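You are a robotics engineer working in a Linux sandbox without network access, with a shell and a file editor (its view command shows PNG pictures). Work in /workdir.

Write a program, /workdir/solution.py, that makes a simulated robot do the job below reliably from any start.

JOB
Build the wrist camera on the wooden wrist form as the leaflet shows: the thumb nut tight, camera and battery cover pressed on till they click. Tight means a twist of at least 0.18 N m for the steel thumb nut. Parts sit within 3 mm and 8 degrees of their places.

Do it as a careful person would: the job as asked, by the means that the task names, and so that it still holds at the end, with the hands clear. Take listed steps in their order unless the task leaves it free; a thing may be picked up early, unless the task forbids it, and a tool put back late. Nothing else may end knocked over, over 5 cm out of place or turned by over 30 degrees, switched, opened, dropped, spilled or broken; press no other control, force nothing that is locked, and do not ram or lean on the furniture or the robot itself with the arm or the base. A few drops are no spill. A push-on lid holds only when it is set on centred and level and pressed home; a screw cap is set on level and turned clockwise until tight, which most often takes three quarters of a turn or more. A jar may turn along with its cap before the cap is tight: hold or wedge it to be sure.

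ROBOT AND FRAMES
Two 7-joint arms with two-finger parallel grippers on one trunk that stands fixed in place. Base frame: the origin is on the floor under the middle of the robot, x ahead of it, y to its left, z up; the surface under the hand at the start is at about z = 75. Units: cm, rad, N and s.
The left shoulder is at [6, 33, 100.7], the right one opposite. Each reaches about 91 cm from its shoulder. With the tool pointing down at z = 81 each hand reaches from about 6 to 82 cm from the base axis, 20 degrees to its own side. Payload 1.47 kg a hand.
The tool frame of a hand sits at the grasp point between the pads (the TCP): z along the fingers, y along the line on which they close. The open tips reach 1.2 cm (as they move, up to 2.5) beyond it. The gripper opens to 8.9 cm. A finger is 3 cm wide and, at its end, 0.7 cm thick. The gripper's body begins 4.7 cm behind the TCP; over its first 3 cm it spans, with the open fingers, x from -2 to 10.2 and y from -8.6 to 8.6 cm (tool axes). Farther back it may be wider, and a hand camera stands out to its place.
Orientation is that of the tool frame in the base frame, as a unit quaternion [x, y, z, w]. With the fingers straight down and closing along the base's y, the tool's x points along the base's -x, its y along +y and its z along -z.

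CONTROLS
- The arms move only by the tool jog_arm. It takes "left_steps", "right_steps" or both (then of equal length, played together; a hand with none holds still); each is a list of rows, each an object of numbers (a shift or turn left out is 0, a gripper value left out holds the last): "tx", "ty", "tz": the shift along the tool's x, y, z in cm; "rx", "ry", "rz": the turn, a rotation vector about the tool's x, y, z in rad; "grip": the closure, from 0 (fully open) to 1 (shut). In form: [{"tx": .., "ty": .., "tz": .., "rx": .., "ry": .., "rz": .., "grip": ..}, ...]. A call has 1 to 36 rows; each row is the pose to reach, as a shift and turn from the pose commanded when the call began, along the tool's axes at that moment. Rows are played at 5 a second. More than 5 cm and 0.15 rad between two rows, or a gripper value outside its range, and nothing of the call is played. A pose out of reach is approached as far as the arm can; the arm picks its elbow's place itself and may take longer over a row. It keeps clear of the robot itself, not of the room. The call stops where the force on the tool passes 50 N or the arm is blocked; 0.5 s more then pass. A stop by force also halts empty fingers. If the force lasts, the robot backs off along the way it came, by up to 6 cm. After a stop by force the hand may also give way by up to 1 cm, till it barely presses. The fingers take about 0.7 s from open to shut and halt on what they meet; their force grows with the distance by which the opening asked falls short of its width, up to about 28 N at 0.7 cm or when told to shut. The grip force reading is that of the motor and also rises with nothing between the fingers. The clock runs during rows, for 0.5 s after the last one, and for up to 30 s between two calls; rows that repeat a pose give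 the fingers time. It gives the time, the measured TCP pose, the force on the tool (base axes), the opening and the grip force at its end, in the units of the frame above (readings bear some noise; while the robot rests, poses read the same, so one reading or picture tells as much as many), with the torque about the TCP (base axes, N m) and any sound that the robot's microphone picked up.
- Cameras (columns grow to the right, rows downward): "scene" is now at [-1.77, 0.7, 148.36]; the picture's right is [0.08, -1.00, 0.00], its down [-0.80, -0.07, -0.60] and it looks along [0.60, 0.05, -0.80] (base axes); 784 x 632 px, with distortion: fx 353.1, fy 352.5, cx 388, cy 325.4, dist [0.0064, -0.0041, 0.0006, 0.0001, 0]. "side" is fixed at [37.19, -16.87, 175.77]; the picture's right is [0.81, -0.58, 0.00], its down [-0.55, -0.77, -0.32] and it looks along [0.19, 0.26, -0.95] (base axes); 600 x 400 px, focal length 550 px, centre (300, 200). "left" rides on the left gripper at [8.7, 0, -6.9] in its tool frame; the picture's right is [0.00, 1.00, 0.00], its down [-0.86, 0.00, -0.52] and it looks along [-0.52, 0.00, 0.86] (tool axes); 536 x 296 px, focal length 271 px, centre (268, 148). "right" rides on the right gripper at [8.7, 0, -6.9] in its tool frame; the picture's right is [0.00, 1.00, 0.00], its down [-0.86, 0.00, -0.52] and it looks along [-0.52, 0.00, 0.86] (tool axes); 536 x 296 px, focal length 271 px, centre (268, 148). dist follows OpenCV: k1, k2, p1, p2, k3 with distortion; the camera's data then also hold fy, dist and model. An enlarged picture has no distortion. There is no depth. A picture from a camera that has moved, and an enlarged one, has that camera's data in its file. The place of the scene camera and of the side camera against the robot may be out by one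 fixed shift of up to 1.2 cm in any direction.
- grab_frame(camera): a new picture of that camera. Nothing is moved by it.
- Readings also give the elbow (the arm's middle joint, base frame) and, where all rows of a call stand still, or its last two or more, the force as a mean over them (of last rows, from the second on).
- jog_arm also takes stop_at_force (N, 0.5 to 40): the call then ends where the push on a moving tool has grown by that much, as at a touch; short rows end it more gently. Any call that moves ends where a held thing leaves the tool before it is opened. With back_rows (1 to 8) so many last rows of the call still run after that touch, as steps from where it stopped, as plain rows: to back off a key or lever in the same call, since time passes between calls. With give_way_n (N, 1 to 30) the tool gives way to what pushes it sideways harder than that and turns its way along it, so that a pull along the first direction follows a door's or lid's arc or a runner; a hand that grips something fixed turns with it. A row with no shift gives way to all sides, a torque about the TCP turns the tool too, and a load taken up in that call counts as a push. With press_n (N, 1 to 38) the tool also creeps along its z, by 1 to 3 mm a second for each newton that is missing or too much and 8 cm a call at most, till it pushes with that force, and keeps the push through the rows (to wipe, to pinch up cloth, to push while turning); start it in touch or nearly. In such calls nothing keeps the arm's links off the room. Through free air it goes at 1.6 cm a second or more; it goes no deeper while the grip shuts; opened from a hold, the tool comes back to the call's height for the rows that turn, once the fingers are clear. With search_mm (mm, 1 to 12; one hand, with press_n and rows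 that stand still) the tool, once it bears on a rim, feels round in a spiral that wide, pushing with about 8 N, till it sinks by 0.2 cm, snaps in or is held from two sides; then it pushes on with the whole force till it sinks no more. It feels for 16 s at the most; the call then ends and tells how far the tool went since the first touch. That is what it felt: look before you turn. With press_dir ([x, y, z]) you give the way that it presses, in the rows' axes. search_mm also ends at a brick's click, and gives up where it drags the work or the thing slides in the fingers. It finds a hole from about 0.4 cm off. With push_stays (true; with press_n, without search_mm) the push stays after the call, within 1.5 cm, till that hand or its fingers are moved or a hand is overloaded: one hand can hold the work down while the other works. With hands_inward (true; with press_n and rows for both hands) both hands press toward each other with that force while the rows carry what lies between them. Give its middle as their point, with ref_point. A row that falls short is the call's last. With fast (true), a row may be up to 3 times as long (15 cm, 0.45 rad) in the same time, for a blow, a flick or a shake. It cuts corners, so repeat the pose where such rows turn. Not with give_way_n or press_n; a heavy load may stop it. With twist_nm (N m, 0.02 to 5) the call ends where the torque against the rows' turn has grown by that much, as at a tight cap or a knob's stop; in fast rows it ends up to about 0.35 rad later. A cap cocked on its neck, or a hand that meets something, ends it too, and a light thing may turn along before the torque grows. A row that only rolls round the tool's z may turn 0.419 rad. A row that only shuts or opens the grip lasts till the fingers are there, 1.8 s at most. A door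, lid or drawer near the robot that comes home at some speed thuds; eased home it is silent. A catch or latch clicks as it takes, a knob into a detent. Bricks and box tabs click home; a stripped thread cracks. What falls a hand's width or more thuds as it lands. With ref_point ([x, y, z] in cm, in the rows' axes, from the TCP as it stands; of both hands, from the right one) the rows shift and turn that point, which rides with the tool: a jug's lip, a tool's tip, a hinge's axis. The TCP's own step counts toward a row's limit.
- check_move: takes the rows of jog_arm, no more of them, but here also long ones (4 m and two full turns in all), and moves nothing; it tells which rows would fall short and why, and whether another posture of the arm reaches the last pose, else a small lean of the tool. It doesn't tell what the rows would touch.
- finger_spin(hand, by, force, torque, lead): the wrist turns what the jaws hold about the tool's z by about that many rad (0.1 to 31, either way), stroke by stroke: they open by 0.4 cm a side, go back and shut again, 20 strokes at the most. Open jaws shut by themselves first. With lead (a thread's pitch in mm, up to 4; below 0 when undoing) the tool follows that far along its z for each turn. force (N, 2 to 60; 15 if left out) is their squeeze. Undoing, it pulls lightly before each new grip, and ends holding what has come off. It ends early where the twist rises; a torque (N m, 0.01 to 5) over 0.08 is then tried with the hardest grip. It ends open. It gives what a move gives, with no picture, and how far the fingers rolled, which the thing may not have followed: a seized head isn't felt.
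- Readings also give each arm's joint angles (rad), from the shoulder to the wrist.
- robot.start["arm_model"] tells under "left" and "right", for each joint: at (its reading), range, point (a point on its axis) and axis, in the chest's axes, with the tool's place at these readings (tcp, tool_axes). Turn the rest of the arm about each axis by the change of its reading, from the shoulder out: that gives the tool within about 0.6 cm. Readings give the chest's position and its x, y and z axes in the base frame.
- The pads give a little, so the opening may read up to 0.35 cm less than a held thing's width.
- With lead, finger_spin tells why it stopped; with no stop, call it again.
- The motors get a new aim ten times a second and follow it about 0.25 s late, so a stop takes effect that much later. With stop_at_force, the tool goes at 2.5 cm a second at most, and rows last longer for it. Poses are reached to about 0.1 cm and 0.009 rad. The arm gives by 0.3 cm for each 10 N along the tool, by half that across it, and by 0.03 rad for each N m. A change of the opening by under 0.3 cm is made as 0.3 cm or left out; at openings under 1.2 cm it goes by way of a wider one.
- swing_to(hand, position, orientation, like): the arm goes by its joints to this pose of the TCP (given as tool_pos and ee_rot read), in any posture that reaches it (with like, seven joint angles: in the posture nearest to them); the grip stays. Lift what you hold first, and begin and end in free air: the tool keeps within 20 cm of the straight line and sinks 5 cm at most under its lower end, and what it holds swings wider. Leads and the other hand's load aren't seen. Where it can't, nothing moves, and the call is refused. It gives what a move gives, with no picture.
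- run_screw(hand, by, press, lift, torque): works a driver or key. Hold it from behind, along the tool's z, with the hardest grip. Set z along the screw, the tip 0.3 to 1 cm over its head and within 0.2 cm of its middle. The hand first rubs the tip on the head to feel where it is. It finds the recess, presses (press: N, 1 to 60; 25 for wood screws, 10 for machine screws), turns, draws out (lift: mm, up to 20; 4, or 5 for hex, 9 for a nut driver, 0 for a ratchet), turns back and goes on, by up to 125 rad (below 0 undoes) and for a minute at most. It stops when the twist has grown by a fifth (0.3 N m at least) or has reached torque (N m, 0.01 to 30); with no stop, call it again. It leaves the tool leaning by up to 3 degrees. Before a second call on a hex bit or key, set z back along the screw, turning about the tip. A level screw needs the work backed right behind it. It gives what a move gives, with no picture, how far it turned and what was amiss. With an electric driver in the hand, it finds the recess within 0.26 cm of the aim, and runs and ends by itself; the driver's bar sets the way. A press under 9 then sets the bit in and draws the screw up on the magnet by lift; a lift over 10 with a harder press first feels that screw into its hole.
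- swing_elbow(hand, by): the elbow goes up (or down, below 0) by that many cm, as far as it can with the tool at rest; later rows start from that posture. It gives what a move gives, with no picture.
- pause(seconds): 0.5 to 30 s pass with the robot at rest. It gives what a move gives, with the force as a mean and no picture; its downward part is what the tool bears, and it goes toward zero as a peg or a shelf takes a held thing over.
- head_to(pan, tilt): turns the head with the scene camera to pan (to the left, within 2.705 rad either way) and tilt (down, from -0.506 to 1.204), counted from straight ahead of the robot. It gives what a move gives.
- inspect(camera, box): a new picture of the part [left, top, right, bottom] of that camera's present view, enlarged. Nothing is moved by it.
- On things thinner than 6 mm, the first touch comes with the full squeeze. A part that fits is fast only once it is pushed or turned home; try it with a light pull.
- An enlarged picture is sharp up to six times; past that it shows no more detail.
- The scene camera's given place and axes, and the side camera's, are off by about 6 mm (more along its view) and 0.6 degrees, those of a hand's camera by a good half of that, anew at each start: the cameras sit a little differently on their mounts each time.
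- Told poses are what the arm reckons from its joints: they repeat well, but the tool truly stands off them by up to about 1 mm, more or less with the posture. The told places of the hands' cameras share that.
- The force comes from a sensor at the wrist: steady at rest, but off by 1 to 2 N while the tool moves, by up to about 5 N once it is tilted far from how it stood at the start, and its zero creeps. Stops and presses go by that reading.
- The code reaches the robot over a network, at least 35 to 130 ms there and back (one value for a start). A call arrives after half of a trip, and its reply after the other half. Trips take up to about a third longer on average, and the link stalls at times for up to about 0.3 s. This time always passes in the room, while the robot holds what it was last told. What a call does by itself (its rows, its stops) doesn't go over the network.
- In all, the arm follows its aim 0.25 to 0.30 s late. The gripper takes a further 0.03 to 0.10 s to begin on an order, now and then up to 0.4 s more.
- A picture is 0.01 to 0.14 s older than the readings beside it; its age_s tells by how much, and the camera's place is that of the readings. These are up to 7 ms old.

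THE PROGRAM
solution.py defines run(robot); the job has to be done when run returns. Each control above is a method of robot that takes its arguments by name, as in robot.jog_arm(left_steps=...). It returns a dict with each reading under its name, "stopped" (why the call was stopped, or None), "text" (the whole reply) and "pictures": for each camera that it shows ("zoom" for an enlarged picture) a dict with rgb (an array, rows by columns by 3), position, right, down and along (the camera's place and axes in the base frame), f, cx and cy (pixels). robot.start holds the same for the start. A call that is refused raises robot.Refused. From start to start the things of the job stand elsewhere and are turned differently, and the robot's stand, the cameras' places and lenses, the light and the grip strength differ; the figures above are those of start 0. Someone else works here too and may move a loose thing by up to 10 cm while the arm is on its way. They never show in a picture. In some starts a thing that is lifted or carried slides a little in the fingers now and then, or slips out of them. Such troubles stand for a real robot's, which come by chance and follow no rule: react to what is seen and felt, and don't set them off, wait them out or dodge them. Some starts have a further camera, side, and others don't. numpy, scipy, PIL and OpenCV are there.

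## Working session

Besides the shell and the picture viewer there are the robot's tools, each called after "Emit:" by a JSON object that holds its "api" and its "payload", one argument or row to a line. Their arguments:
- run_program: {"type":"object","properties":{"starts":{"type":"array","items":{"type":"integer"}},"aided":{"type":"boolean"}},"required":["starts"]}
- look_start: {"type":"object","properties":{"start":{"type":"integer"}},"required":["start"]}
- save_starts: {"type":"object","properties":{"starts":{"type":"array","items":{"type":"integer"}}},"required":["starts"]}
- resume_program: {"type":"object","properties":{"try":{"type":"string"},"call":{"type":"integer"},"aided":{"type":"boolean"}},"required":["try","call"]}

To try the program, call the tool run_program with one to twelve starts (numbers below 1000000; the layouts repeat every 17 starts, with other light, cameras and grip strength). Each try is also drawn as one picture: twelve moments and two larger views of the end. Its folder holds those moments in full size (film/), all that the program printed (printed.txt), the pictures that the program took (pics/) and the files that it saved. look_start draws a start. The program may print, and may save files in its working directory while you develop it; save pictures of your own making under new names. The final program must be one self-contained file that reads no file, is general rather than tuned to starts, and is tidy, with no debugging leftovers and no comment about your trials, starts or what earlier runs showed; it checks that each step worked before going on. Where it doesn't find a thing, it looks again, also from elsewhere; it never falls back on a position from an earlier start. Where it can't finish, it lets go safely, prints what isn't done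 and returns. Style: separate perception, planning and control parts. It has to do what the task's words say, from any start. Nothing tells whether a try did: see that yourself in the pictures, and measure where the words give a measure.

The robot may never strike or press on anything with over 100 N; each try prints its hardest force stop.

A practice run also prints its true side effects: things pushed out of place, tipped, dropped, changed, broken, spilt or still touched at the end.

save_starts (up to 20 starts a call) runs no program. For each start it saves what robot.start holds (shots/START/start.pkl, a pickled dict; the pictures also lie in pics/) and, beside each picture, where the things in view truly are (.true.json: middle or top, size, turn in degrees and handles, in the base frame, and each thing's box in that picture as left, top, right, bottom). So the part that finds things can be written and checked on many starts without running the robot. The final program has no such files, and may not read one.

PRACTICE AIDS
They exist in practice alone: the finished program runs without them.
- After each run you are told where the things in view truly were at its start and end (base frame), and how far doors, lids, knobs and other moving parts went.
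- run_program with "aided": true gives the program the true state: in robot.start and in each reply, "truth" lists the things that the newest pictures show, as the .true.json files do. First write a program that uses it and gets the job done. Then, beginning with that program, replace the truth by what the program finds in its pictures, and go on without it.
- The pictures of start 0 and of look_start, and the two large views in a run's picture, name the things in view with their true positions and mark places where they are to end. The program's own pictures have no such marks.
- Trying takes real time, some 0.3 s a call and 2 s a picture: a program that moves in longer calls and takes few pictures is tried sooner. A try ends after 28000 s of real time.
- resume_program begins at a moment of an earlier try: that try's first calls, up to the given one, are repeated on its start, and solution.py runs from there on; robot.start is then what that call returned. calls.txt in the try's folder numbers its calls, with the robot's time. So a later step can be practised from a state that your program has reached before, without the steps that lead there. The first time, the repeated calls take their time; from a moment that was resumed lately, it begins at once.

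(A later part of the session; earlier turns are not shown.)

```bash
cd /workdir/dev; cat src/50_control.py; cat src/10_geometry.py; cat plan3.py; cat trace.py
```

```text
# ======================================================================================
# Control: one arm's moves, gripper and camera.
# ======================================================================================

class Arm:
    AXES = ("tx", "ty", "tz", "rx", "ry", "rz")

    def __init__(self, robot, hand):
        self.robot, self.hand = robot, hand
        self.kinematics = Kinematics(robot.start, hand)
        self.camera = Camera()
        self.offset = np.zeros(3)
        self.transfer = self.load = self.load_pose = None
        self.parked = self.clicked = False
        self.note(robot.start)

    def note(self, reply):
        self.reply = reply
        rotation = Rotation.from_quat(reply[f"{self.hand}_ee_rot"]).as_matrix()
        self.pose = frame(rotation, reply[f"{self.hand}_tool_pos"] + self.offset)
        self.opening = reply[f"{self.hand}_width"]
        self.twist = reply[f"{self.hand}_ft_torque"][2]
        self.clicked |= any(sound in str(reply.get("heard")) for sound in ("snap", "click"))

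    def call(self, control, **arguments):
        """Use one of the robot's controls. Returns why it stopped early, or None."""
        self.parked = False
        try:
            self.note(getattr(self.robot, control)(**arguments))
        except self.robot.Refused as refusal:
            raise NoWay(f"the robot refused a move ({refusal})") from refusal
        stopped = self.reply["stopped"]
        if self.load and (self.opening < 0.08 or "left the tool" in (stopped or "")):
            part, self.load = self.load, None
            raise Setback(f"the {part.name} slipped out of the fingers")
        return stopped

    def outline(self):
        """Points of the hand and of what it holds, in the tool frame."""
        points = hand_points(round(self.opening, 1))
        return np.r_[points, carry(self.load_pose, self.load.shape.points)] if self.load else points

    def jog(self, poses, opening=None, per_call=20, **options):
        for first in range(0, len(poses), per_call):
            back = inverse(self.pose)
            rows = [dict(zip(self.AXES, untwist(back @ pose).tolist())) for pose in poses[first:first + per_call]]
            if opening is not None:
                rows[0]["grip"] = 1 - opening / OPENING
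            stopped = self.call("jog_arm", **{f"{self.hand}_steps": rows}, **options)
            if stopped:
                return stopped
        return None

    def follow(self, poses, opening=None):
        """Go through the poses in free air."""
        stopped = self.jog(poses, opening)
        if poses and not stopped and 0.5 < apart(self.pose, poses[-1])[0] < 3:
            stopped = self.jog(between(self.pose, poses[-1], 0.0, 1.0))
        if stopped:
            raise Setback(f"the {self.hand} arm was {stopped}")
        if poses and np.any(apart(self.pose, poses[-1]) > (1.5, 0.1)):
            raise NoWay(f"the {self.hand} arm was not able to follow")

    def move(self, target, step=2.0):
        """Go straight to a pose close by, in rows of this length."""
        self.follow(between(self.pose, target, 0.0, step, 0.1))

    def rise(self, height, step=1.0):
        self.move(self.kinematics.drawn_in(shift(*way_out(self.pose) * height) @ self.pose), step)

    def lower(self, target, step, force, up=UP):
        """Go down to the pose till the hand bears on something; tells whether it did. A small sideways error
        is mostly the arm's scatter, so only half of it is made up for."""
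        way = up * ((target - self.pose)[:3, 3] @ up)
        aside = (self.pose - target)[:3, 3] + way
        start = frame(target[:3, :3], self.pose[:3, 3] - aside * (0.5 if np.linalg.norm(aside) < 0.12 else 1.0))
        return bool(self.jog(between(start, shift(*way) @ start, 0.0, step), stop_at_force=force))

    def press(self, force, seconds=2.4):
        down = self.pose[:3, :3].T @ -UP
        self.jog([self.pose] * round(seconds * 5), press_n=force, press_dir=down.tolist())

    def open_to(self, opening):
        self.jog([self.pose], opening)

    def swing(self, pose):
        """Go to the pose by the joints, and end with the elbow up."""
        stopped = self.call("swing_to", hand=self.hand, position=pose[:3, 3].tolist(),
                            orientation=Rotation.from_matrix(pose[:3, :3]).as_quat().tolist(),
                            like=self.kinematics.posture(pose).tolist())
        if stopped:
            raise Setback(f"the {self.hand} arm was {stopped}")

    def roll(self, target, **options):
        """Turn the upright tool about its own axis to the target; tells whether something stopped it."""
        turn = self.kinematics.turn_between(self.pose, target)
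        return bool(self.jog(between(self.pose, target, turn, angle=0.31), per_call=9, **options))

    def wring(self, step, count, torque):
        """Roll on in small steps, clockwise if above 0, till the twist at rest has reached the torque."""
        for _ in range(count):
            self.call("jog_arm", **{f"{self.hand}_steps": [{"rz": step}]})
            if (self.twist - torque) * step > 0:
                return True
        return False

    def spin_tight(self, torque):
        """Let the robot tighten what the fingers are round with its hardest grip; tells whether it did."""
        stopped = self.call("finger_spin", hand=self.hand, by=2.0, force=30, torque=torque)
        return "rose to the torque" in (stopped or "")

    def view(self, picture):
        """The picture as a view. The camera's told place gives the tool's pose more finely than its reading."""
        view = View(picture, self.camera, self.opening)
        self.offset = view.tool[:3, 3] - self.reply[f"{self.hand}_tool_pos"]
        self.pose = view.tool
        return view

    def look(self):
        return self.view(self.robot.grab_frame(camera=self.hand)["pictures"][self.hand])

    def zoom(self, points, margin):
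        """An enlarged view of the points and of so many cm around them."""
        wide = self.robot.start["pictures"][self.hand]
        size = np.array(wide["rgb"].shape[1::-1])
        local = carry(inverse(self.pose @ CAMERA_MOUNT @ self.camera.correction), points)
        depths = local[:, 2:].clip(3)
        pixels = (wide["cx"], wide["cy"]) + wide["f"] * local[:, :2] / depths
        border = wide["f"] * margin / depths
        low, high = (pixels - border).min(0).clip(0, size), (pixels + border).max(0).clip(0, size)
        half = np.clip(np.max((high - low) / size), 0.2, 1.0) * size / 2
        middle = np.clip((low + high) / 2, half, size - half)
        box = np.r_[middle - half, middle + half].round().astype(int).tolist()
        return self.view(self.robot.inspect(camera=self.hand, box=box)["pictures"]["zoom"])

    def look_at(self, thing, pose, margin=0.8):
        view = self.zoom(carry(pose, thing.shape.corners), margin)
        if self.load not in (None, thing):
            view.blockers.append((self.load.shape, view.tool @ self.load_pose))
        return view
"""Build the wrist camera on the wooden wrist form.

Parts of this file: geometry, shapes of the things, perception, planning, control, the job.
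Lengths are in cm and angles in rad; a pose is a 4x4 matrix in the base frame unless named otherwise.
"""
from dataclasses import dataclass
from functools import cached_property, lru_cache
from itertools import islice, product, takewhile

import cv2
import numpy as np
from scipy.optimize import least_squares
from scipy.spatial import ConvexHull
from scipy.spatial.transform import Rotation

# ======================================================================================
# Geometry
# ======================================================================================

TABLE = 75.0
HANDS = ("left", "right")
UP = np.array([0.0, 0.0, 1.0])


def frame(rotation=None, position=(0, 0, 0)):
    pose = np.eye(4)
    if rotation is not None:
        pose[:3, :3] = rotation
    pose[:3, 3] = position
    return pose


def shift(x=0.0, y=0.0, z=0.0):
    return frame(None, (x, y, z))


def twist(vector):
    """The pose with this shift and rotation vector."""
    return frame(Rotation.from_rotvec(vector[3:]).as_matrix(), vector[:3])


def untwist(pose):
    return np.r_[pose[:3, 3], Rotation.from_matrix(pose[:3, :3]).as_rotvec()]


def upright(x, y, z, yaw):
    return twist([x, y, z, 0, 0, yaw])


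def downward(x, y, z, yaw):
    """A tool pose with the fingers straight down; at yaw 0 its camera looks away from the robot."""
    return upright(x, y, z, yaw) @ frame(np.diag([-1.0, 1.0, -1.0]))


def leaning(angle):
    """A tool's turn about the line on which it closes; above 0 its camera goes up."""
    return twist([0, 0, 0, 0, angle, 0])


def inverse(pose):
    return frame(pose[:3, :3].T, -pose[:3, :3].T @ pose[:3, 3])


def carry(pose, points):
    return np.asarray(points, float) @ pose[:3, :3].T + pose[:3, 3]


def turned_about(pose, point, rotation_vector):
    """The pose, turned about an axis of the base frame through the point."""
    return shift(*point) @ twist(np.r_[0, 0, 0, rotation_vector]) @ shift(*-np.asarray(point)) @ pose


def turned_down(direction):
    """The least turn that brings a direction straight down."""
    axis = np.cross(direction, -UP)
    axis = unit(axis) if np.linalg.norm(axis) > 1e-6 else np.array([0.0, 1.0, 0.0])
    return twist(np.r_[0, 0, 0, axis * np.arccos(np.clip(-unit(np.array(direction, float))[2], -1, 1))])


def lattice(*ranges):
    return np.stack(np.meshgrid(*ranges, indexing="ij"), -1).reshape(-1, len(ranges))


def way_out(tool):
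    """The direction between the pads that is most nearly straight up."""
    return unit(UP - tool[2, 1] * tool[:3, 1])


def heading(pose):
    return np.arctan2(pose[1, 0], pose[0, 0])


def tool_heading(pose):
    return np.arctan2(-pose[0, 1], pose[1, 1])


def tilt(pose):
    return np.arccos(np.clip(pose[2, 2], -1, 1))


def apart(pose, other):
    """The distance and the angle between two poses."""
    return np.linalg.norm(untwist(inverse(pose) @ other).reshape(2, 3), axis=1)


def wrap(angle, period=2 * np.pi):
    return (angle + period / 2) % period - period / 2


def unit(vectors):
    return vectors / np.maximum(np.linalg.norm(vectors, axis=-1, keepdims=True), 1e-12)


def nearest_rotation(matrix):
    u, _, vt = np.linalg.svd(matrix)
    return u @ vt


from plan2 import *
d=S[55]; th=BRACKET; V=[mkview(v) for v in d['views']]; K={BY[k]:P for k,P in d['known'].items()}
pose=pin_down(th,d['place'],V,K).pose
st=pickle.load(open(f'/workdir/shots/7/start.pkl','rb')); sc=Scene(); sc.poses=K; sc.fitted=[CUFF]; K[th]=pose
sc.table.bare[:]=1; sc.table.note_clutter(); sc.table.leaflet_feet[:]=82.5; pl=Planner(sc,{h:Kinematics(st,h) for h in HANDS})
for cost,grip,grasp in grasps(th,pose,pl.LEANS):
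    tool=pose@grasp; pts=carry(shift(z=.3)@tool,hand_points(grip.opening)); g=sc.clearance(pts,th)
    r=[(pl.kinematics[h].reaches(tool),pl.kinematics[h].reaches(shift(z=4)@tool)) for h in HANDS]
    if any(x[0] for x in r) and g>-.6: print(th.grips.index(grip),f'{lean(tool):.0f} head{np.degrees(tool_heading(tool)):.0f}',tool[:3,3],r,f'gap {g:.2f}',[round(pl.effort(h,th,grip,pose,grasp),1) for h in HANDS],[len(list(releases(th,grip,grasp,t))) for t in range(3)])


# ---------------- dev trace ----------------
import time as _time, pickle as _pickle, traceback as _tb
np.set_printoptions(precision=3,suppress=True,linewidth=200)
_LOG=open('log.txt','w'); _T0=_time.time(); _TRUTH={}; _IMS=[]; _STATE={'t':0,'n':0}
def _log(*a):
    _LOG.write(f"[{_STATE['n']:4d} {_STATE['t']:6.1f}] "+' '.join(str(x) for x in a)+'\n'); _LOG.flush()
_TN={'marker block':MARKER,'camera battery':BATTERY,'battery cover':COVER,'steel thumb nut':NUT,'wrist cuff':CUFF,'camera bracket':BRACKET,'camera body':BODY}
def _ps(T): return f"({T[0,3]:.2f},{T[1,3]:.2f},{T[2,3]:.2f} yaw{np.degrees(heading(T)):.1f} tilt{np.degrees(tilt(T)):.1f})"
def _tr(th):
    t=_TRUTH.get(th)
    return '' if t is None else f" truth c{t['centre']} yaw{t['yaw']} tilt{t['tilt']} z{t['foot_top_z']}"
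def _ov(view,items,label,others=()):
    im=view.rgb.copy()
    for k,(sh,T) in enumerate(items):
        _,px,_,_=visible_edges(view,sh,T,others)
        for u in px: cv2.circle(im,(int(round(u[0]*4)),int(round(u[1]*4))),2,[(0,255,0),(255,0,255),(0,255,255)][k%3],-1,shift=2)
    cv2.putText(im,f"{_STATE['n']} {label}",(4,14),0,.45,(255,255,0),1)
    cv2.imwrite(f"ov_{len(_IMS):03d}.jpg",im[...,::-1],[1,90]); _IMS.append(label)
    return len(_IMS)-1
class _Robot:
    def __init__(s,r): s._r=r; s.start=r.start; s.Refused=r.Refused
    def __getattr__(s,name):
        f=getattr(s._r,name)
        def g(**k):
            r=f(**k); _STATE['n']+=1; _STATE['t']=r.get('t',_STATE['t'])
            for t in r.get('truth') or []:
                if t['name'] in _TN: _TRUTH[_TN[t['name']]]=t
            if name not in('grab_frame','inspect'):
                h=k.get('hand') or ('left' if 'left_steps' in k else 'right')
                rows=k.get(h+'_steps'); opts={a:b for a,b in k.items() if not a.endswith('steps') and a not in('hand','like','position','orientation')}
                extra=[l for l in r['text'].split('\n') if l and not l.startswith(('t:','left_','right_','chest','head ','left joints','right joints'))]
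                if opts or extra or r['stopped'] or VERBOSE:
                    _log('  ',name,h,len(rows) if rows else '',opts,'->',r[h+'_tool_pos'],'w',r[h+'_width'],'F',r[h+'_force'],'M',r[h+'_ft_torque'],'q',np.round(r[h+'_joint angles'],2) if VERBOSE else '',extra,'STOP' if r['stopped'] else '')
            return r
        return g
VERBOSE=True
def _wrap(cls,name,after=None,before=None):
    f=getattr(cls,name)
    def g(self,*a,**k):
        if before: before(self,*a,**k)
        try: r=f(self,*a,**k)
        except Setback as e:
            
            if not hasattr(e,'_l'): e._l=1; _log('SETBACK in',name,e)
            raise
        if after: after(self,r,*a,**k)
        return r
    setattr(cls,name,g)
_wrap(Job,'search',lambda s,r,w,*a,**k:[_log('found',t.name,_ps(s.scene.poses[t]) if t in s.scene.poses else None,_tr(t)) for t in w],lambda s,w,*a,**k:_log('search',[t.name for t in w],f'real {_time.time()-_T0:.0f}'))
_wrap(Job,'sight',lambda s,r,arm,w,S:_log('sightings',[(t.name.split()[-1],round(float(a),2),p[:2,3].round().tolist()) for a,t,p in S if a>.45],len(S)))
_wrap(Job,'grasp',None,lambda s,arm,t:_log('PICK',t.part.name,t.hand,t.part.grips.index(t.grip),'seat' if t.onto_seat else 'relay',_ps(t.target),'lean',_lean(s.scene.poses[t.part]@t.grasp),'>',_lean(t.target@t.grasp),'uv',carry(inverse(t.grasp),t.grip.point)[::2]*(1,-1)+(0,tip_depth(t.grip.width)),f'real {_time.time()-_T0:.0f}'))
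_wrap(Job,'locate',lambda s,r,arm,p:_log('locate',p.name,_ps(s.scene.poses[p]),_tr(p)))
_wrap(Job,'insert',lambda s,r,arm,t:_log('insert height',round(s.scene.poses[t.part][2,3]-s.scene.seat(t.part)[2,3],2),_tr(t.part)))
_wrap(Job,'advance'); _wrap(Job,'let_go'); _wrap(Job,'calibrate_camera')
_wrap(Job,'find',lambda s,r,p:_log('FOUND',p.name,_ps(s.scene.poses[p]),'seated' if p in s.scene.fitted else '',carry(s.scene.poses[p],p.shape.middle),_tr(p)),lambda s,p:_log('find',p.name,s.scene.last_places.get(p),f'real {_time.time()-_T0:.0f}'))
_wrap(Job,'set_down',lambda s,r,arm,t:_log('set down',t.part.name,_ps(s.scene.poses[t.part]) if t.part in s.scene.poses else None,_tr(t.part)))
_wrap(Planner,'low_way',lambda s,r,h,a,b,p:_log('low way',len(r),'rows',round(float(np.linalg.norm((r[-1]-a)[:2,3])),1) if r else 0,'of',round(float(np.linalg.norm((b-a)[:2,3])),1)))
def _lean(T): return f"{np.degrees(np.arctan2(T[2,0],-T[2,2])):.0f}"

_sa=sits_at
def sits_at(part,pose,place,distance):
    q=part.like(place,pose); _log('misfit',part.name.split()[-1],np.round([np.linalg.norm(carry(pose,part.shape.middle)-carry(q,part.shape.middle)),apart(pose,q)[1]],3)); return _sa(part,pose,place,distance)
_pd=pin_down
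def pin_down(part,place,views,known):
    others=[(t.shape,p) for t,p in known.items()]; r=_pd(part,place,views,known); i=[_ov(v,[(part.shape,r.pose)],f'pin {part.name} {r.support:.2f}',others) for v in views]
    _log(f'pin ov{i}',part.name,'at',place,_ps(r.pose),f'sup {r.support:.2f} seen {r.seen:.2f}',_tr(part))
    _dump('pin',views,name=part.name,place=place,pose=r.pose,others=[(_nm(sh),T) for sh,T in others]); return r
_DUMP=[]
def _vd(v): return dict(rgb=cv2.imencode('.png',v.rgb)[1],f=v.focal,c=v.centre,told=v.told,corr=v.camera.correction,tc=v.camera.table_colour,op=v._op,load=[(_nm(sh),T) for sh,T in v.blockers[1:]])
_vi=View.__init__
def _vinit(s,p,c,o): _vi(s,p,c,o); s._op=o
View.__init__=_vinit
def _nm(shape): return next((t.name for t in (FORM,*PARTS) if t.shape is shape),'?')
def _dump(kind,views,**k):
    with open('dump.pkl','ab') as f: _pickle.dump(dict(kind=kind,n=_STATE['n'],views=[_vd(v) for v in views],truth={t.name:v for t,v in _TRUTH.items()},**k),f)
_fit=fit_pose
def fit_pose(shape,guess,views,others=(),*a,**k):
    r=_fit(shape,guess,views,others,*a,**k)
    import sys
    who=sys._getframe(1).f_code.co_name
    if who not in('pin_down','best','recognise','fit_held','fit_assembly','<listcomp>','<genexpr>'):
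        th=next((t for t in (FORM,*PARTS) if t.shape is shape),None); nm=th.name if th else '?'
        i=_ov(views[-1],[(shape,r.pose)],f'{who} {nm} {r.support:.2f}',others)
        _log(f'fit[{who}] ov{i}',nm,_ps(r.pose),f'sup {r.support:.2f} seen {r.seen:.2f} moved',untwist(inverse(guess)@r.pose),_tr(th))
        _dump(who,views,name=nm,pose=r.pose,others=[(_nm(sh),T) for sh,T in others])
    return r
_fh=fit_held
def fit_held(shape,guess,view,*a,**k):
    r=_fh(shape,guess,view,*a,**k); th=next(t for t in PARTS if t.shape is shape)
    i=_ov(view,[(shape,r.pose)],f'held {th.name} {r.support:.2f}'); b=inverse(view.tool)
    d=np.r_[carry(b@r.pose,shape.middle)-carry(b@guess,shape.middle),untwist(b@r.pose@inverse(b@guess))[3:]]
    _log(f'held ov{i}',th.name,_ps(r.pose),f'sup {r.support:.2f} slid',d,'SLID' if np.abs(d*[1,1,1,3,3,3]).max()>.12 else '',_tr(th))
    _dump('held',[view],name=th.name,guess=guess,pose=r.pose); return r
_fa=fit_assembly
def fit_assembly(poses,views,others):
    r=_fa(poses,views,others); allp=[(t.shape,f.pose) for t,f in r.items()]
    i=[_ov(v,allp,'assembly',allp+list(others)) for v in views]; F=inverse(r[FORM].pose)
    _log(f'assembly ov{i}',_ps(r[FORM].pose),f'{r[FORM].support:.2f}',' | '.join(f"{t.name.split()[-1]} {(F@f.pose)[:2,3]} {np.degrees(heading(F@f.pose)):.1f} s{f.support:.2f}/{f.seen:.1f}" for t,f in r.items() if t is not FORM))
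    _dump('assembly',views,poses={t.name:f.pose for t,f in r.items()},guess={t.name:p for t,p in poses.items()},others=[(_nm(sh),T) for sh,T in others]); return r
_cal=calibrate
def calibrate(camera,shape,pose,views):
    r=_cal(camera,shape,pose,views)
    _dump('cal',views,pose=r.pose)
    _log('calibrate',_ps(r.pose),f'sup {r.support:.2f}',untwist(camera.correction)); return r
_run=run
def run(robot):
    try: _run(_Robot(robot))
    except Exception: _log(_tb.format_exc()); print('CRASH',_tb.format_exc()[-200:])
    _log('end',f'real {_time.time()-_T0:.0f}',' | '.join(t.name.split()[-1]+_tr(t) for t in PARTS))
_ptr=Planner.transfer
def _transfer(s,part):
    poses={t.name:p for t,p in s.scene.poses.items()}
    try: return _ptr(s,part)
    except Setback:
        T=s.scene.table; _dump('noplan',[],name=part.name,poses=poses,fitted=[t.name for t in s.scene.fitted],bare=T.bare,paper=T.paper,feet=T.leaflet_feet,tried=s.tried); raise
Planner.transfer=_transfer
```

```bash
cd /workdir/dev; grep -n "class TableMap" -A 110 src/30_perception.py; cat plan2.py dd.py tm.py; ls /workdir/runs | tail -8
```

```text
517:class TableMap:
518-    """Wide views laid out on the table as seen from above: where it is bare and where leaflets stand."""
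519-    CELL = 0.4
520-    XS, YS = np.arange(20, 100, CELL), np.arange(-50, 50, CELL)
521-    CELLS = np.stack(np.meshgrid(XS, YS, indexing="ij"), -1)
522-
523-    def __init__(self):
524-        self.bare = np.zeros(self.CELLS.shape[:2], np.float32)
525-        self.paper = np.zeros_like(self.bare)
526-        self.clutter = self.bare == 0
527-        self.leaflet_feet = np.full(len(self.YS), 1e3)
528-
529-    def laid_out(self, view, tint, height):
530-        """For each cell at this height, whether the view shows it, and whether in the tint."""
531-        pixels = view.project(np.insert(self.CELLS, 2, TABLE + height, axis=2)).astype(np.float32)
532-        clear = 1 - cv2.dilate(silhouette(view, *view.blockers[0]), np.ones((21, 21), np.uint8))
533-        layers = np.dstack([clear, clear * view.tinted(tint)])
534-        return cv2.split(cv2.remap(layers, pixels, None, cv2.INTER_NEAREST).astype(np.float32))
535-
536-    def disc(self, radius):
537-        size = 2 * int(radius / self.CELL) + 1
538-        return cv2.getStructuringElement(cv2.MORPH_ELLIPSE, (size, size))
539-
540-    def add(self, view):
541-        self.bare = np.maximum(self.bare, self.laid_out(view, WOOD, 0)[1])
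542-        self.note_clutter()
543-        self.paper = np.maximum(self.paper, self.laid_out(view, PAPER, 0)[1])
544-        paper = cv2.morphologyEx(self.paper * (1 - self.bare), cv2.MORPH_CLOSE, self.disc(0.8))
545-        paper = cv2.morphologyEx(paper, cv2.MORPH_OPEN, np.ones((3, int(9 / self.CELL)), np.uint8))
546-        paper[self.XS < 65] = 0
547-        feet = np.where(paper.any(0), self.XS[paper.argmax(0)], 1e3).astype(np.float32)[None]
548-        feet = cv2.morphologyEx(feet, cv2.MORPH_OPEN, np.ones((1, int(14 / self.CELL)), np.uint8))
549-        self.leaflet_feet = cv2.erode(feet, np.ones((1, int(4 / self.CELL)), np.uint8))[0] - 1.0
550-
551-    def leaflet_gap(self, points):
552-        """How far the points are in front of the leaflets, which lean back."""
553-        columns = np.searchsorted(self.YS, points[:, 1]).clip(0, len(self.YS) - 1)
554-        return self.leaflet_feet[columns] + 0.4 * (points[:, 2] - TABLE) - points[:, 0]
555-
556-    def within(self, place, radius):
557-        return np.hypot(self.XS[:, None] - place[0], self.YS - place[1]) < radius
558-
559-    def is_bare(self, place, radius):
560-        return self.bare[self.within(place, radius)].mean() > 0.97
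561-
562-    def mark(self, place, radius, bare):
563-        self.bare[self.within(place, radius)] = bare
564-        self.note_clutter()
565-
566-    def note_clutter(self):
567-        self.clutter = cv2.dilate(cv2.morphologyEx(1 - self.bare, cv2.MORPH_OPEN, self.disc(0.8)), self.disc(0.8)) > 0
568-
569-    def cluttered(self, points):
570-        """Which points are low above cells that are not known to be bare."""
571-        rows, columns = (np.searchsorted(cells, values).clip(0, len(cells) - 1)
572-                         for cells, values in zip((self.XS, self.YS), points.T))
573-        return self.clutter[rows, columns] & (points[:, 2] < TABLE + 5.0)
574-
575-    def candidates(self, view, things):
576-        """Places where the view shows a patch of a thing's tint and size, each with the things it may be."""
577-        places = []
578-        for thing in things:
579-            height, radius = thing.spot[2:]
580-            inner, outer = self.disc(radius).astype(np.float32), self.disc(radius * 1.5 + 2).astype(np.float32)
581-            shown, tinted = self.laid_out(view, thing.tint, height)
582-            tinted[self.XS[:, None] > self.leaflet_feet + 1.0 + height] = 0
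583-            score = cv2.filter2D(tinted, -1, inner / inner.sum()) - 0.7 * cv2.filter2D(tinted, -1, outer / outer.sum())
584-            score[cv2.filter2D(shown, -1, inner / inner.sum()) < 0.8] = 0
585-            for _ in range(12):
586-                if score.max() < 0.3:
587-                    break
588-                place = peak = self.CELLS[np.unravel_index(score.argmax(), score.shape)]
589-                for _ in range(4):
590-                    place = self.CELLS[(tinted > 0) & self.within(place, 1.7 * radius)].mean(0)
591-                score[self.within(peak, radius + 1.5) | self.within(place, 1.7 * radius + 1.5)] = 0
592-                group = next((group for group in places if np.linalg.norm(group[0][1] - place) < 2.5), None)
593-                if group is None:
594-                    places.append(group := [])
595-                group.append((thing, place))
596-        return places
597-
598-
599-def assign(sightings, least):
600-    """From (rating, thing, pose) sightings the best pose of each thing, no two in one place."""
601-    found, places = {}, []
602-    for rating, thing, pose in sorted(sightings, key=lambda entry: -entry[0]):
603-        if rating > least and thing not in found:
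604-            place = carry(pose, thing.shape.middle)
605-            if all(np.linalg.norm((place - other)[:2]) > 3 for other in places):
606-                found[thing] = pose
607-                places.append(place)
608-    return found
from dd import *
S=pickle.load(open('pins.pkl','rb'))
def lean(T): return np.degrees(np.arctan2(T[2,0],-T[2,2]))
def job(a):
    i,n,feet=a; d=S[i]; th=BY[d['name']]; V=[mkview(v) for v in d['views']]; K={BY[k]:P for k,P in d['known'].items()}
    pose=pin_down(th,d['place'],V,K).pose
    st=pickle.load(open(f'/workdir/shots/{n}/start.pkl','rb')); sc=Scene(); sc.poses=K; sc.fitted=list(PARTS[:PARTS.index(th)])
    sc.table.bare[:]=1; sc.table.note_clutter(); sc.table.leaflet_feet[:]=feet; pl=Planner(sc,{h:Kinematics(st,h) for h in HANDS}); s=f'{i} {th.name}'
    for k in range(6):
        sc.poses[th]=pose; t0=time.time()
        try: t=pl.transfer(th)
        except Setback as e: s+=f' FAIL {time.time()-t0:.0f}s'; break
        u=carry(inverse(t.grasp),t.grip.point)
        s+=f" | {t.hand[0]} g{th.grips.index(t.grip)} u{u[0]:.1f} v{tip_depth(t.grip.width)-u[2]:.2f} {lean(pose@t.grasp):.0f}>{lean(t.target@t.grasp):.0f} t{np.degrees(tilt(t.target)):.0f} {time.time()-t0:.0f}s"
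        if t.onto_seat: break
        lie=max(th.lies,key=lambda l:-t.target[2,:3]@l.down)
        pose=th.grounded(turned_down(t.target[:3,:3]@lie.down)@t.target,carry(t.target,th.shape.middle))
    return s
if __name__=='__main__':
    import multiprocessing as mp
    cv2.setNumThreads(1)
    with mp.Pool(2) as p:
        for s in p.imap(job,[(47,3,81.5),(55,7,83),(42,10,78)]): print(s,flush=True)
from dv import *
from tl import load
BY={t.name:t for t in (FORM,*PARTS)}
def mkview(d):
    cam=Camera(); cam.correction=d['corr']; cam.table_colour=d['tc']; cam.calibrated=True
    T=d['told']; v=View(dict(rgb=cv2.imdecode(d['rgb'],1),f=d['f'],cx=d['c'][0]+.5,cy=d['c'][1]+.5,right=T[:3,0],down=T[:3,1],along=T[:3,2],position=T[:3,3]),cam,d['op'])
    v.blockers+=[(BY[n].shape,P) for n,P in d['load']]; return v
# tm.py RUN... : table map from the wide pictures of a run
from dd import *
import json
ims=[]
for run in sys.argv[1:]:
    D=load(run); cal=[d['views'][0] for d in D if d['kind']=='cal']; T=TableMap(); col=np.zeros((*T.bare.shape,3),np.uint8)
    for f in sorted(glob.glob(f'/workdir/runs/{run}/pics/*_[lr]*t.json')):
        d=json.load(open(f)); c=cal[0] if 'left' in f else cal[-1]
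        if '000_' in f or d['position'][2]<100 or int(f.split('/')[-1][:3])>130: continue
        cam=Camera(); cam.correction=c['corr']; cam.table_colour=c['tc']
        d['rgb']=cv2.imread(f[:-5]+'.png')[...,::-1].copy(); v=View(d,cam,8.88); T.add(v)
        px=v.project(np.insert(T.CELLS,2,TABLE,axis=2)).astype(np.float32); m=T.laid_out(v,WOOD,0)[0]>0
        col[m]=cv2.remap(d['rgb'],px,None,1)[m]
    a=col[...,::-1].copy(); b=a.copy(); b[T.clutter]=b[T.clutter]//2+np.array([0,0,120],np.uint8)
    for j,x in enumerate(T.leaflet_feet):
        if x<100: b[int((x-20)/.4),j]=(255,0,0)
    ims.append(np.vstack([a[::-1,::-1],b[::-1,::-1]]))
cv2.imwrite('/workdir/pics/m1.png',cv2.resize(np.hstack(ims),None,fx=1.4,fy=1.4))
025_start12
025_start3
025_start5
025_start7
026_start10
026_start13
026_start3
026_start7
```

```bash
cd /workdir/dev; sed -n 1,447p src/20_models.py
```

```text
# ======================================================================================
# Shapes of the things. Each has its origin under its middle (the bracket: under its middle
# hole; the form: under the middle of the wrist), with z up.
# ======================================================================================

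def circle(centre, radius, count, axis=2):
    angles = np.arange(count) * 2 * np.pi / count
    points = np.insert(radius * np.c_[np.cos(angles), np.sin(angles)], axis, 0.0, axis=1)
    return points + centre


class Shape:
    """Convex solids, which hide things and get in the way, and the edges that show in a picture."""

    def __init__(self):
        self.solids = []
        self.lines = []

    def solid(self, corners):
        self.solids.append(np.array(corners, float))

    def block(self, xs, ys, zs):
        self.solid(list(product(xs, ys, zs)))

    def line(self, start, end, weight=1.0, radius=0.0):
        """An edge; with a radius, one flank of a round rod along this line."""
        self.lines.append(np.r_[start, end, radius, weight])

    def path(self, points, weight=1.0):
        for start, end in zip(points, points[1:]):
            self.line(start, end, weight)

    def loop(self, points, weight=1.0):
        self.path([*points, points[0]], weight)

    def rectangle(self, xs, ys, z, weight=1.0):
        self.loop([(xs[i], ys[j], z) for i, j in ((0, 0), (1, 0), (1, 1), (0, 1))], weight)

    def box_edges(self, xs, ys, zs, weight=1.0):
        self.rectangle(xs, ys, zs[1], weight)
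        self.rectangle(xs, ys, zs[0], weight / 2)
        for x, y in product(xs, ys):
            self.line((x, y, zs[0]), (x, y, zs[1]), weight)

    def box(self, xs, ys, zs, weight=1.0):
        self.block(xs, ys, zs)
        self.box_edges(xs, ys, zs, weight)

    def ring(self, centre, radius, count=16, axis=2, weight=1.0):
        self.loop(circle(centre, radius / np.cos(np.pi / count), count, axis), weight)

    def rod(self, start, end, radius, axis=2, weight=1.0):
        self.solid(np.r_[circle(start, radius * 0.97, 12, axis), circle(end, radius * 0.97, 12, axis)])
        self.line(start, end, weight, radius)
        self.line(start, end, weight, -radius)

    def finish(self, spacing=0.2):
        """Spread sample points along the edges and find the faces of the solids."""
        self.faces = [np.unique(ConvexHull(s).equations.round(6), axis=0) for s in self.solids]
        self.corners = np.concatenate(self.solids)
        low, high = self.corners.min(0), self.corners.max(0)
        self.middle, self.size = (low + high) / 2, high - low
        self.radius = np.linalg.norm(self.corners - self.middle, axis=1).max()
        lines = np.array(self.lines).reshape(-1, 8)
        runs = lines[:, 3:6] - lines[:, :3]
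        counts = np.maximum(1, np.round(np.linalg.norm(runs, axis=1) / spacing)).astype(int)
        which = np.repeat(np.arange(len(lines)), counts)
        along = np.concatenate([np.zeros(0)] + [(np.arange(n) + 0.5) / n for n in counts])
        self.points = lines[which, :3] + runs[which] * along[:, None]
        self.tangents = unit(runs[which])
        self.flanks, self.weights = lines[which, 6], lines[which, 7]
        return self

    @cached_property
    def sparse(self):
        """The same shape with fewer sample points."""
        shape = Shape()
        shape.include(self, np.eye(4))
        return shape.finish(0.6)

    def include(self, other, pose):
        self.solids += [carry(pose, solid) for solid in other.solids]
        self.lines += [np.r_[carry(pose, line[:3]), carry(pose, line[3:6]), line[6:]] for line in other.lines]

    def gap(self, points):
        """How far each point is outside the shape (a lower bound; below 0 inside)."""
        return np.min([(points @ f[:, :3].T + f[:, 3]).max(1) for f in self.faces], axis=0)

    def hides(self, points, eye, margin=-0.02):
        """Which points the shape, grown by the margin, hides from the eye."""
        hidden = np.zeros(len(points), bool)
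        for faces in self.faces:
            height = points @ faces[:, :3].T + faces[:, 3] - margin
            rate = (eye - points) @ faces[:, :3].T
            crossing = -height / np.where(np.abs(rate) < 1e-9, 1e-9, rate)
            enter = np.where(rate < -1e-9, crossing, 0).max(1).clip(0)
            leave = np.where(rate < -1e-9, 1, crossing).min(1).clip(None, 1)
            hidden |= enter < leave
        return hidden


def both(half):
    return -half, half


def form_shape():
    shape = Shape()
    shape.box(both(6.0), (-11.0, 5.0), (0, 0.97))
    for x, y in product(both(5.0), (-10.0, 4.0)):
        shape.ring((x, y, 1.12), 0.34, 12, weight=2.0)
    shape.box(both(2.79), (-8.58, -5.83), (0.97, 6.07))
    wrist = [(-2.58, 0.97), (-2.58, 4.1), (-1.42, 5.48), (1.42, 5.48), (2.58, 4.1), (2.58, 0.97)]
    shape.solid([(x, y, z) for x in both(5.5) for y, z in wrist])
    for x in both(5.5):
        shape.path([(x, y, z) for y, z in wrist[1:5]])
    for y, z in wrist[1:5]:
        shape.line((-5.5, y, z), (5.5, y, z), 0.5)
    rib = [(-2.88, 0.97), (-2.88, 4.2), (-1.55, 5.78), (1.55, 5.78), (2.88, 4.2), (2.88, 0.97)]
    for side in (-1, 1):
        shape.solid([(side * x, y, z) for x in (2.35, 2.86) for y, z in rib])
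        for x in (2.35, 2.86):
            shape.path([(side * x, y, z) for y, z in rib[1:5]], 0.5)
    return shape.finish(0.3)


def cuff_shape():
    shape = Shape()
    ends = both(2.19)
    shape.block(both(1.89), ends, (3.45, 3.9))
    shape.rectangle(both(1.89), ends, 3.9)
    for side in (-1, 1):
        shape.block((side * 2.66, side * 3.0), ends, (0, 2.06))
        slope = ((3.0, 2.06), (1.85, 3.55), (1.5, 3.4), (2.66, 1.95))
        shape.solid([(side * x, y, z) for y in ends for x, z in slope])
        shape.line((side * 3.0, ends[0], 2.06), (side * 3.0, ends[1], 2.06))
        for x in (2.66, 3.0):
            shape.line((side * x, ends[0], 0), (side * x, ends[1], 0), 0.5)
        for y in ends:
            shape.path([(side * 3.0, y, 0), (side * 3.0, y, 2.06), (side * 1.88, y, 3.55)])
            shape.path([(side * x, y, z) for x, z in ((2.66, 0), (2.66, 1.95), (1.5, 3.4), (0, 3.4))], 0.3)
        shape.rod((0, side * 1.4, 3.9), (0, side * 1.4, 5.0), 0.2)
    shape.rod((0, 0, 3.9), (0, 0, 8.7), 0.285)
    shape.ring((0, 0, 8.8), 0.23, 8)
    return shape.finish()


def holes(shape, z):
    shape.ring((0, 0, z), 0.37, weight=1.5)
    for y in both(1.4):
        shape.ring((0, y, z), 0.277, 12, weight=1.5)


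def bracket_shape():
    shape = Shape()
    tip, near, far, tongue, half, floor, top, wall = -2.0, 4.85, 9.54, 2.1, 3.84, 0.5, 1.7, 0.2
    notch = near + 1.15, far - 1.15
    shape.block((tip, near), both(tongue), (0, floor))
    shape.block((near, far), both(half), (0, floor))
    shape.block((near, near + wall), both(half), (0, top))
    shape.block((far - wall, far), both(half), (0, top))
    shape.block((near, far), (half - wall, half), (0, top))
    shape.block((near, notch[0]), (-half, wall - half), (0, top))
    shape.block((notch[1], far), (-half, wall - half), (0, top))
    outline = [(near, -tongue), (tip, -tongue), (tip, tongue), (near, tongue),
               (near, half), (far, half), (far, -half), (near, -half)]
    shape.path([(x, y, floor) for x, y in outline[:4]])
    shape.loop([(x, y, 0) for x, y in outline], 0.5)
    holes(shape, floor)
    holes(shape, 0)
    for inset, z, weight in ((0, top, 1.0), (wall, top, 0.7), (wall, floor, 0.5)):
        x0, x1, y = near + inset, far - inset, half - inset
        shape.path([(notch[0], -y, z), (x0, -y, z), (x0, y, z), (x1, y, z), (x1, -y, z), (notch[1], -y, z)], weight)
    for x, y in product((near, far), both(half)):
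        shape.line((x, y, 0), (x, y, top))
    for x in notch:
        shape.path([(x, -half, floor), (x, -half, top), (x, wall - half, top), (x, wall - half, floor)])
    shape.line((notch[0], -half, floor), (notch[1], -half, floor))
    return shape.finish()


def upright_square(half, low, high):
    return (-half, low), (half, low), (half, high), (-half, high)


def marker_shape():
    shape = Shape()
    shape.box(both(2.2), both(2.2), (0, 3.2))
    holes(shape, 3.2)
    holes(shape, 0)
    tag = upright_square(1.167, 0.433, 2.767)
    for side in both(2.205):
        shape.loop([(side, u, z) for u, z in tag])
        shape.loop([(u, side, z) for u, z in tag])
    return shape.finish()


def nut_shape():
    shape = Shape()
    shape.solid(np.r_[circle((0, 0, 0.5), 1.27, 16), circle((0, 0, 0.64), 1.38, 16),
                      circle((0, 0, 1.36), 1.38, 16), circle((0, 0, 1.5), 1.27, 16)])
    shape.solid(np.r_[circle((0, 0, 0), 0.98, 16), circle((0, 0, 0.5), 0.98, 16)])
    for z in (0, 1.5):
        shape.ring((0, 0, z), 0.33, 16, weight=2.0)
    shape.ring((0, 0, 1.5), 1.293, 40)
    shape.ring((0, 0, 0.5), 1.293, 40)
    shape.ring((0, 0, 0), 1.0, 32)
    return shape.finish()


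def body_shape():
    shape = Shape()
    xs, ys, well_x, well_y, rim_x, rim_y = both(2.0), both(3.49), 1.44, 2.24, 1.65, 2.45
    shape.block(xs, ys, (0, 1.6))
    shape.box_edges(xs, ys, (0, 3.2))
    for side in (-1, 1):
        shape.block((side * well_x, side * 2.0), ys, (0, 3.2))
        shape.block(xs, (side * well_y, side * 3.49), (0, 3.2))
        shape.block((side * well_x, side * rim_x), both(rim_y), (0, 3.5))
        shape.block(both(rim_x), (side * well_y, side * rim_y), (0, 3.5))
        shape.loop([(side * 2.005, y, z) for y, z in upright_square(0.852, 1.2, 2.81)])
        shape.rectangle((side * 0.285, side * 0.715), both(0.315), 1.62)
    shape.rectangle(both(well_x), both(well_y), 3.5)
    shape.rectangle(both(rim_x), both(rim_y), 3.5, 0.5)
    shape.rod((0, -3.49, 1.5), (0, -4.16, 1.5), 0.95, axis=1)
    shape.ring((0, -4.16, 1.5), 0.95, 20, axis=1)
    return shape.finish()


def battery_shape():
    shape = Shape()
    shape.box(both(1.3), both(2.1), (0, 2.7))
    return shape.finish()


def cover_shape():
    shape = Shape()
    xs, ys = both(1.99), both(2.79)
    shape.block(xs, ys, (1.25, 1.56))
    shape.box_edges(xs, ys, (0, 1.56))
    for side in (-1, 1):
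        shape.block((side * 1.7, side * 1.99), ys, (0, 1.25))
        shape.block(xs, (side * 2.5, side * 2.79), (0, 1.25))
    shape.box_edges(both(1.7), both(2.5), (0, 1.25), 0.7)
    for half in (1.497, 1.169):
        shape.rectangle(both(half), both(half), 1.61, 1.5)
    return shape.finish()


OPENING = 8.88
PAD_HALF_WIDTH = 1.5
CAMERA_MOUNT = frame(nearest_rotation(np.array([[0, -0.8551, -0.5184], [1, 0, 0], [0, -0.5184, 0.8551]])),
                     (8.65, 0, -6.87))


def tip_depth(opening):
    """How far the finger tips reach beyond the TCP; they swing on parallel links."""
    return np.sqrt(5.5 ** 2 - (opening / 2 - 0.9) ** 2) - 2.98


def finger_solids(opening):
    tip, inner, solids = tip_depth(opening), opening / 2, []
    pad = [(inner, tip), (inner + 0.72, tip), (inner + 1.3, tip - 1.2), (inner + 1.3, tip - 4.2), (inner, tip - 4.2)]
    elbow = min(inner + 5.0, 8.7), -3.3 - 0.36 * opening
    knuckle = [(inner, tip - 4.2), (inner + 1.3, tip - 3.8), (inner + 2.2, tip - 4.4), elbow, (elbow[0], -9), (0, -9)]
    for side, outline in product((-1, 1), (pad, knuckle)):
        solids.append([(x, side * y, z) for x in both(PAD_HALF_WIDTH) for y, z in outline])
    return solids


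@lru_cache(maxsize=None)
def fingers_shape(opening):
    shape = Shape()
    for corners in finger_solids(opening):
        shape.solid(corners)
    return shape.finish()


@lru_cache(maxsize=None)
def hand_points(opening):
    """Points all over the gripper, its camera and the wrist, in the tool frame."""
    points = []
    for corners in np.array(finger_solids(opening)[0::2]), np.array(finger_solids(opening)[1::2]):
        for outline in corners[:, :corners.shape[1] // 2]:
            edge = np.concatenate([np.linspace(a, b, 5) for a, b in zip(outline, outline[1:])])
            points += [edge + (x, 0, 0) for x in np.linspace(0, 2 * PAD_HALF_WIDTH, 6)]
    slabs = ((both(2.1), both(5.4), -4.7), (both(4.0), both(5.6), -7.7), ((4, 10.3), both(1.8), -5.8),
             ((4, 10.3), both(1.8), -9.0), (both(5.0), both(6.0), -14.0))
    for xs, ys, z in slabs:
        points.append(list(product(np.linspace(*xs, 8), np.linspace(*ys, 13), [z])))
    points += [circle((0, 0, z), radius, 16) for z, radius in ((-11, 5.0), (-17, 5.0), (-20, 6.0), (-23, 6.5), (-27, 7.0))]
    return np.concatenate(points)


@dataclass(frozen=True)
class Grip:
    """Where the pads take a part: a point between them, how far the tips go beyond it, the width held,
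    the room left on each side on the way in, and the directions along which the fingers may close."""
    point: tuple
    depth: float
    width: float
    room: float
    axes: tuple
    for_fitting: bool = True

    @property
    def opening(self):
        return min(OPENING, self.width + 2 * self.room)


@dataclass(frozen=True)
class Lie:
    """A way to rest on the table: the direction that points down, how many quarter turns that is from upright,
    and from what angle the part falls into it by itself (None where it stands too shakily to be put so)."""
    down: tuple
    turns: int
    falls: float = None


@dataclass(frozen=True, eq=False)
class Mark:
    """Points of a face that bears something bright, the face's normal, and a contrast that a plain face lacks."""
    points: np.ndarray
    normal: tuple
    contrast: float


@dataclass(frozen=True)
class Tint:
    """A colour against that of the table, as ranges of log(red/green), log(blue/green) and log(green)."""
    red: tuple
    blue: tuple
    light: tuple


@dataclass(frozen=True, eq=False)
class Thing:
    """`period` is the turn after which it looks the same; `spot` is a level patch of it (x, y, z, radius)
    that shows its tint. A part's `seat` is its pose on its `base`, `entry` how far above the seat it first meets
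    what it goes onto, and `rest` how far above the seat it stays until it is screwed or pressed home.
    Its `twins` are poses, in its own frame, that have the same edges and differ in their `marks` at most."""
    name: str
    shape: Shape
    period: float
    tint: Tint
    spot: tuple
    grips: tuple = ()
    lies: tuple = ()
    base: "Thing" = None
    seat: np.ndarray = None
    entry: float = 0.0
    rest: float = 0.0
    twins: tuple = ()
    marks: tuple = ()

    def like(self, pose, model):
        """Of the poses in which it looks as in this one, the one turned most nearly like the model."""
        turn = heading(inverse(pose) @ model)
        return pose @ upright(0, 0, 0, turn - wrap(turn, self.period) if self.period else turn)

    def bottom(self, pose):
        return carry(pose, self.shape.corners)[:, 2].min()

    def grounded(self, pose, place):
        """The pose, shifted so that the middle is over the place and the lowest point on the table."""
        return shift(*place[:2] - carry(pose, self.shape.middle)[:2], TABLE - self.bottom(pose)) @ pose

    def lie_in(self, pose):
        """The way in which it rests on the table in this pose, or None."""
        lie = max(self.lies, key=lambda lie: -pose[2, :3] @ lie.down)
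        return lie if -pose[2, :3] @ lie.down > np.cos(0.07) and abs(self.bottom(pose) - TABLE) < 0.5 else None

    def stands(self, pose):
        return self.lie_in(pose) is self.lies[0]

    def settled(self, pose):
        """The pose, set exactly onto the table if it rests there. A round thing's y is laid level first."""
        if not self.period and abs(pose[2, 2]) < 0.99:
            pose = pose @ upright(0, 0, 0, np.arctan2(pose[2, 1], pose[2, 0]))
        lie = self.lie_in(pose)
        return self.grounded(turned_down(pose[:3, :3] @ lie.down) @ pose, carry(pose, self.shape.middle)) if lie else pose


def greyish(darkest, lightest):
    return Tint((-0.26, -0.03), (0.19, 0.55), (darkest, lightest))


WOOD = Tint((-0.07, 0.09), (-0.16, 0.17), (-1.0, 0.7))
PAPER = greyish(-0.35, 1.0)
FULL_TURN = 2 * np.pi
ANY_WAY = np.arange(12) * FULL_TURN / 12
ALONG_X, ALONG_Y, ALONG_Z = (tuple(tuple(side * axis) for side in (1, -1)) for axis in np.eye(3))
ALL_ROUND = tuple((np.cos(angle), np.sin(angle), 0.0) for angle in ANY_WAY)


def lies(directions, turns, falls=None):
    return tuple(Lie(direction, turns, falls) for direction in directions)


def turns_about(point, axis, angles):
    return tuple(turned_about(np.eye(4), point, np.multiply(axis, angle)) for angle in angles)


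UPRIGHT, UPSIDE_DOWN = [(0, 0, -1)], [(0, 0, 1)]
LENS = Mark(lattice(np.linspace(-1.7, 1.7, 25), [-3.49], np.linspace(0.4, 2.9, 19)), (0, -1, 0), 0.58)
MAKER_NAME = tuple(Mark(lattice([side * 1.3], np.r_[-1.5:-1.0:8j, 1.0:1.5:8j], np.linspace(1.6, 2.1, 8)), (side, 0, 0), 0.25)
                   for side in (-1, 1))

FORM = Thing("wrist form", form_shape(), FULL_TURN, Tint((0.1, 0.45), (-0.35, 0.25), (-2.2, 0.2)), (0, -3, 2.5, 5.5))
CUFF = Thing("wrist cuff", cuff_shape(), np.pi, greyish(-1.3, 0.45), (0, 0, 3.5, 2.0),
             (Grip((0, 0, 6.5), 1.15, 0.57, 1.3, ALL_ROUND), Grip((0, 0, 1.2), 0.6, 6.0, 0.8, ALONG_X, False),
              Grip((0, 0, 3.65), 0.8, 4.38, 0.8, ALONG_Y, False)),
             lies(UPRIGHT, 0, 0.35) + lies([*ALONG_Y, *product(both(0.926), [0], [0.378])], 1, 0.2)
             + lies(product([0], both(0.93), [0.368]), 1, 0.2),
             FORM, upright(0, 0, 2.17, np.pi / 2), 3.6)
BRACKET = Thing("camera bracket", bracket_shape(), FULL_TURN, Tint((0.27, 1.0), (-0.7, 0.1), (-2.0, 0.4)),
                (4.9, 0, 0.6, 3.2),
                (Grip((7.195, 0, 1.2), 0.55, 4.69, 0.6, ALONG_X), Grip((7.195, 3.74, 1.2), 0.55, 0.2, 0.8, ALONG_Y, False),
                 Grip((7.195, 0, 0.5), 0.6, 7.68, 0.6, ALONG_Y, False), Grip((3.3, 0, 0.25), 0.6, 4.2, 0.7, ALONG_Y, False),
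                 Grip((-0.8, 0, 0.25), 0.6, 0.5, 0.8, ALONG_Z, False),
                 *(Grip((7.195, y, 0.85), 0.5, 4.69, 0.6, ALONG_X, False) for y in both(3.75))),
                lies(UPRIGHT, 0, 0.5) + lies(ALONG_X[:1], 1, 0.02) + lies(ALONG_Y, 1) + lies(UPSIDE_DOWN, 2, 0.3),
                CUFF, upright(0, 0, 4.0, np.pi), 4.8)
MARKER = Thing("marker block", marker_shape(), np.pi, greyish(-0.6, 1.0), (0, 0, 3.2, 2.0),
               (Grip((0, 0, 1.6), 0.4, 4.4, 0.6, ALONG_X + ALONG_Y), Grip((0, 0, 1.6), 0.4, 3.2, 0.6, ALONG_Z, False)),
               lies(UPRIGHT, 0, 0.35) + lies(ALONG_X + ALONG_Y, 1, 0.2),
               CUFF, shift(z=4.5), 4.3, twins=turns_about((0, 0, 1.6), (0, 1, 0), [np.pi]))
NUT = Thing("thumb nut", nut_shape(), 0.0, greyish(-1.0, 1.0), (0, 0, 1.5, 1.1),
            (Grip((0, 0, 1.0), 0.7, 2.76, 0.6, ALL_ROUND),),
            lies(UPRIGHT, 0, 0.6) + lies(ALL_ROUND, 1, 0.28) + lies(UPSIDE_DOWN, 2, 0.6),
            CUFF, shift(z=7.7), 1.1, 0.62)
BODY = Thing("camera body", body_shape(), FULL_TURN, greyish(-3.0, -0.35), (0, 0, 2.5, 2.0),
             (Grip((0, 0, 2.2), 0.6, 4.0, 0.6, ALONG_X), Grip((0, -0.335, 1.5), 0.7, 7.65, 0.6, ALONG_Y, False),
              Grip((0, 0, 1.75), 0.6, 3.5, 0.6, ALONG_Z, False)),
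             lies(UPRIGHT, 0, 0.35) + lies(ALONG_X + ALONG_Y[:1], 1, 0.2) + lies(ALONG_Y[1:], 1) + lies(UPSIDE_DOWN, 2, 0.3),
             BRACKET, shift(7.195, 0, 0.5), 1.2, 0.12, turns_about((0, 0, 0), UP, [np.pi]), (LENS,))
BATTERY = Thing("battery", battery_shape(), np.pi, Tint((-1.2, -0.3), (0.5, 1.3), (-1.6, 0.5)), (0, 0, 2.4, 1.2),
                (Grip((0, 0, 2.3), 0.3, 2.6, 0.6, ALONG_X), Grip((0, 0, 2.3), 0.3, 4.2, 0.6, ALONG_Y),
                 Grip((0, 0, 1.35), 0.6, 2.6, 0.6, ALONG_X, False), Grip((0, 0, 1.35), 0.6, 4.2, 0.6, ALONG_Y, False),
                 Grip((0, 0, 1.35), 0.6, 2.7, 0.6, ALONG_Z, False)),
                lies(UPRIGHT, 0, 0.3) + lies(ALONG_X + ALONG_Y, 1, 0.28) + lies(UPSIDE_DOWN, 2, 0.3),
                BODY, shift(z=1.6), 1.9, 0.0, turns_about((0, 0, 1.35), (0, 1, 0), ANY_WAY[3::3]), MAKER_NAME)
COVER = Thing("battery cover", cover_shape(), np.pi, greyish(-3.0, 1.0), (0, 0, 1.5, 2.0),
              (Grip((0, 0, 0.9), 0.5, 4.0, 0.6, ALONG_X), Grip((0, 0, 0.9), 0.5, 5.6, 0.6, ALONG_Y)),
              lies(UPRIGHT, 0, 0.55) + lies(ALONG_X + ALONG_Y, 1, 0.1) + lies(UPSIDE_DOWN, 2, 0.5),
              BODY, shift(z=3.2), 1.1, 0.2)
PARTS = (CUFF, BRACKET, MARKER, NUT, BODY, BATTERY, COVER)
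THREAD_LEAD = 0.1 / FULL_TURN
```

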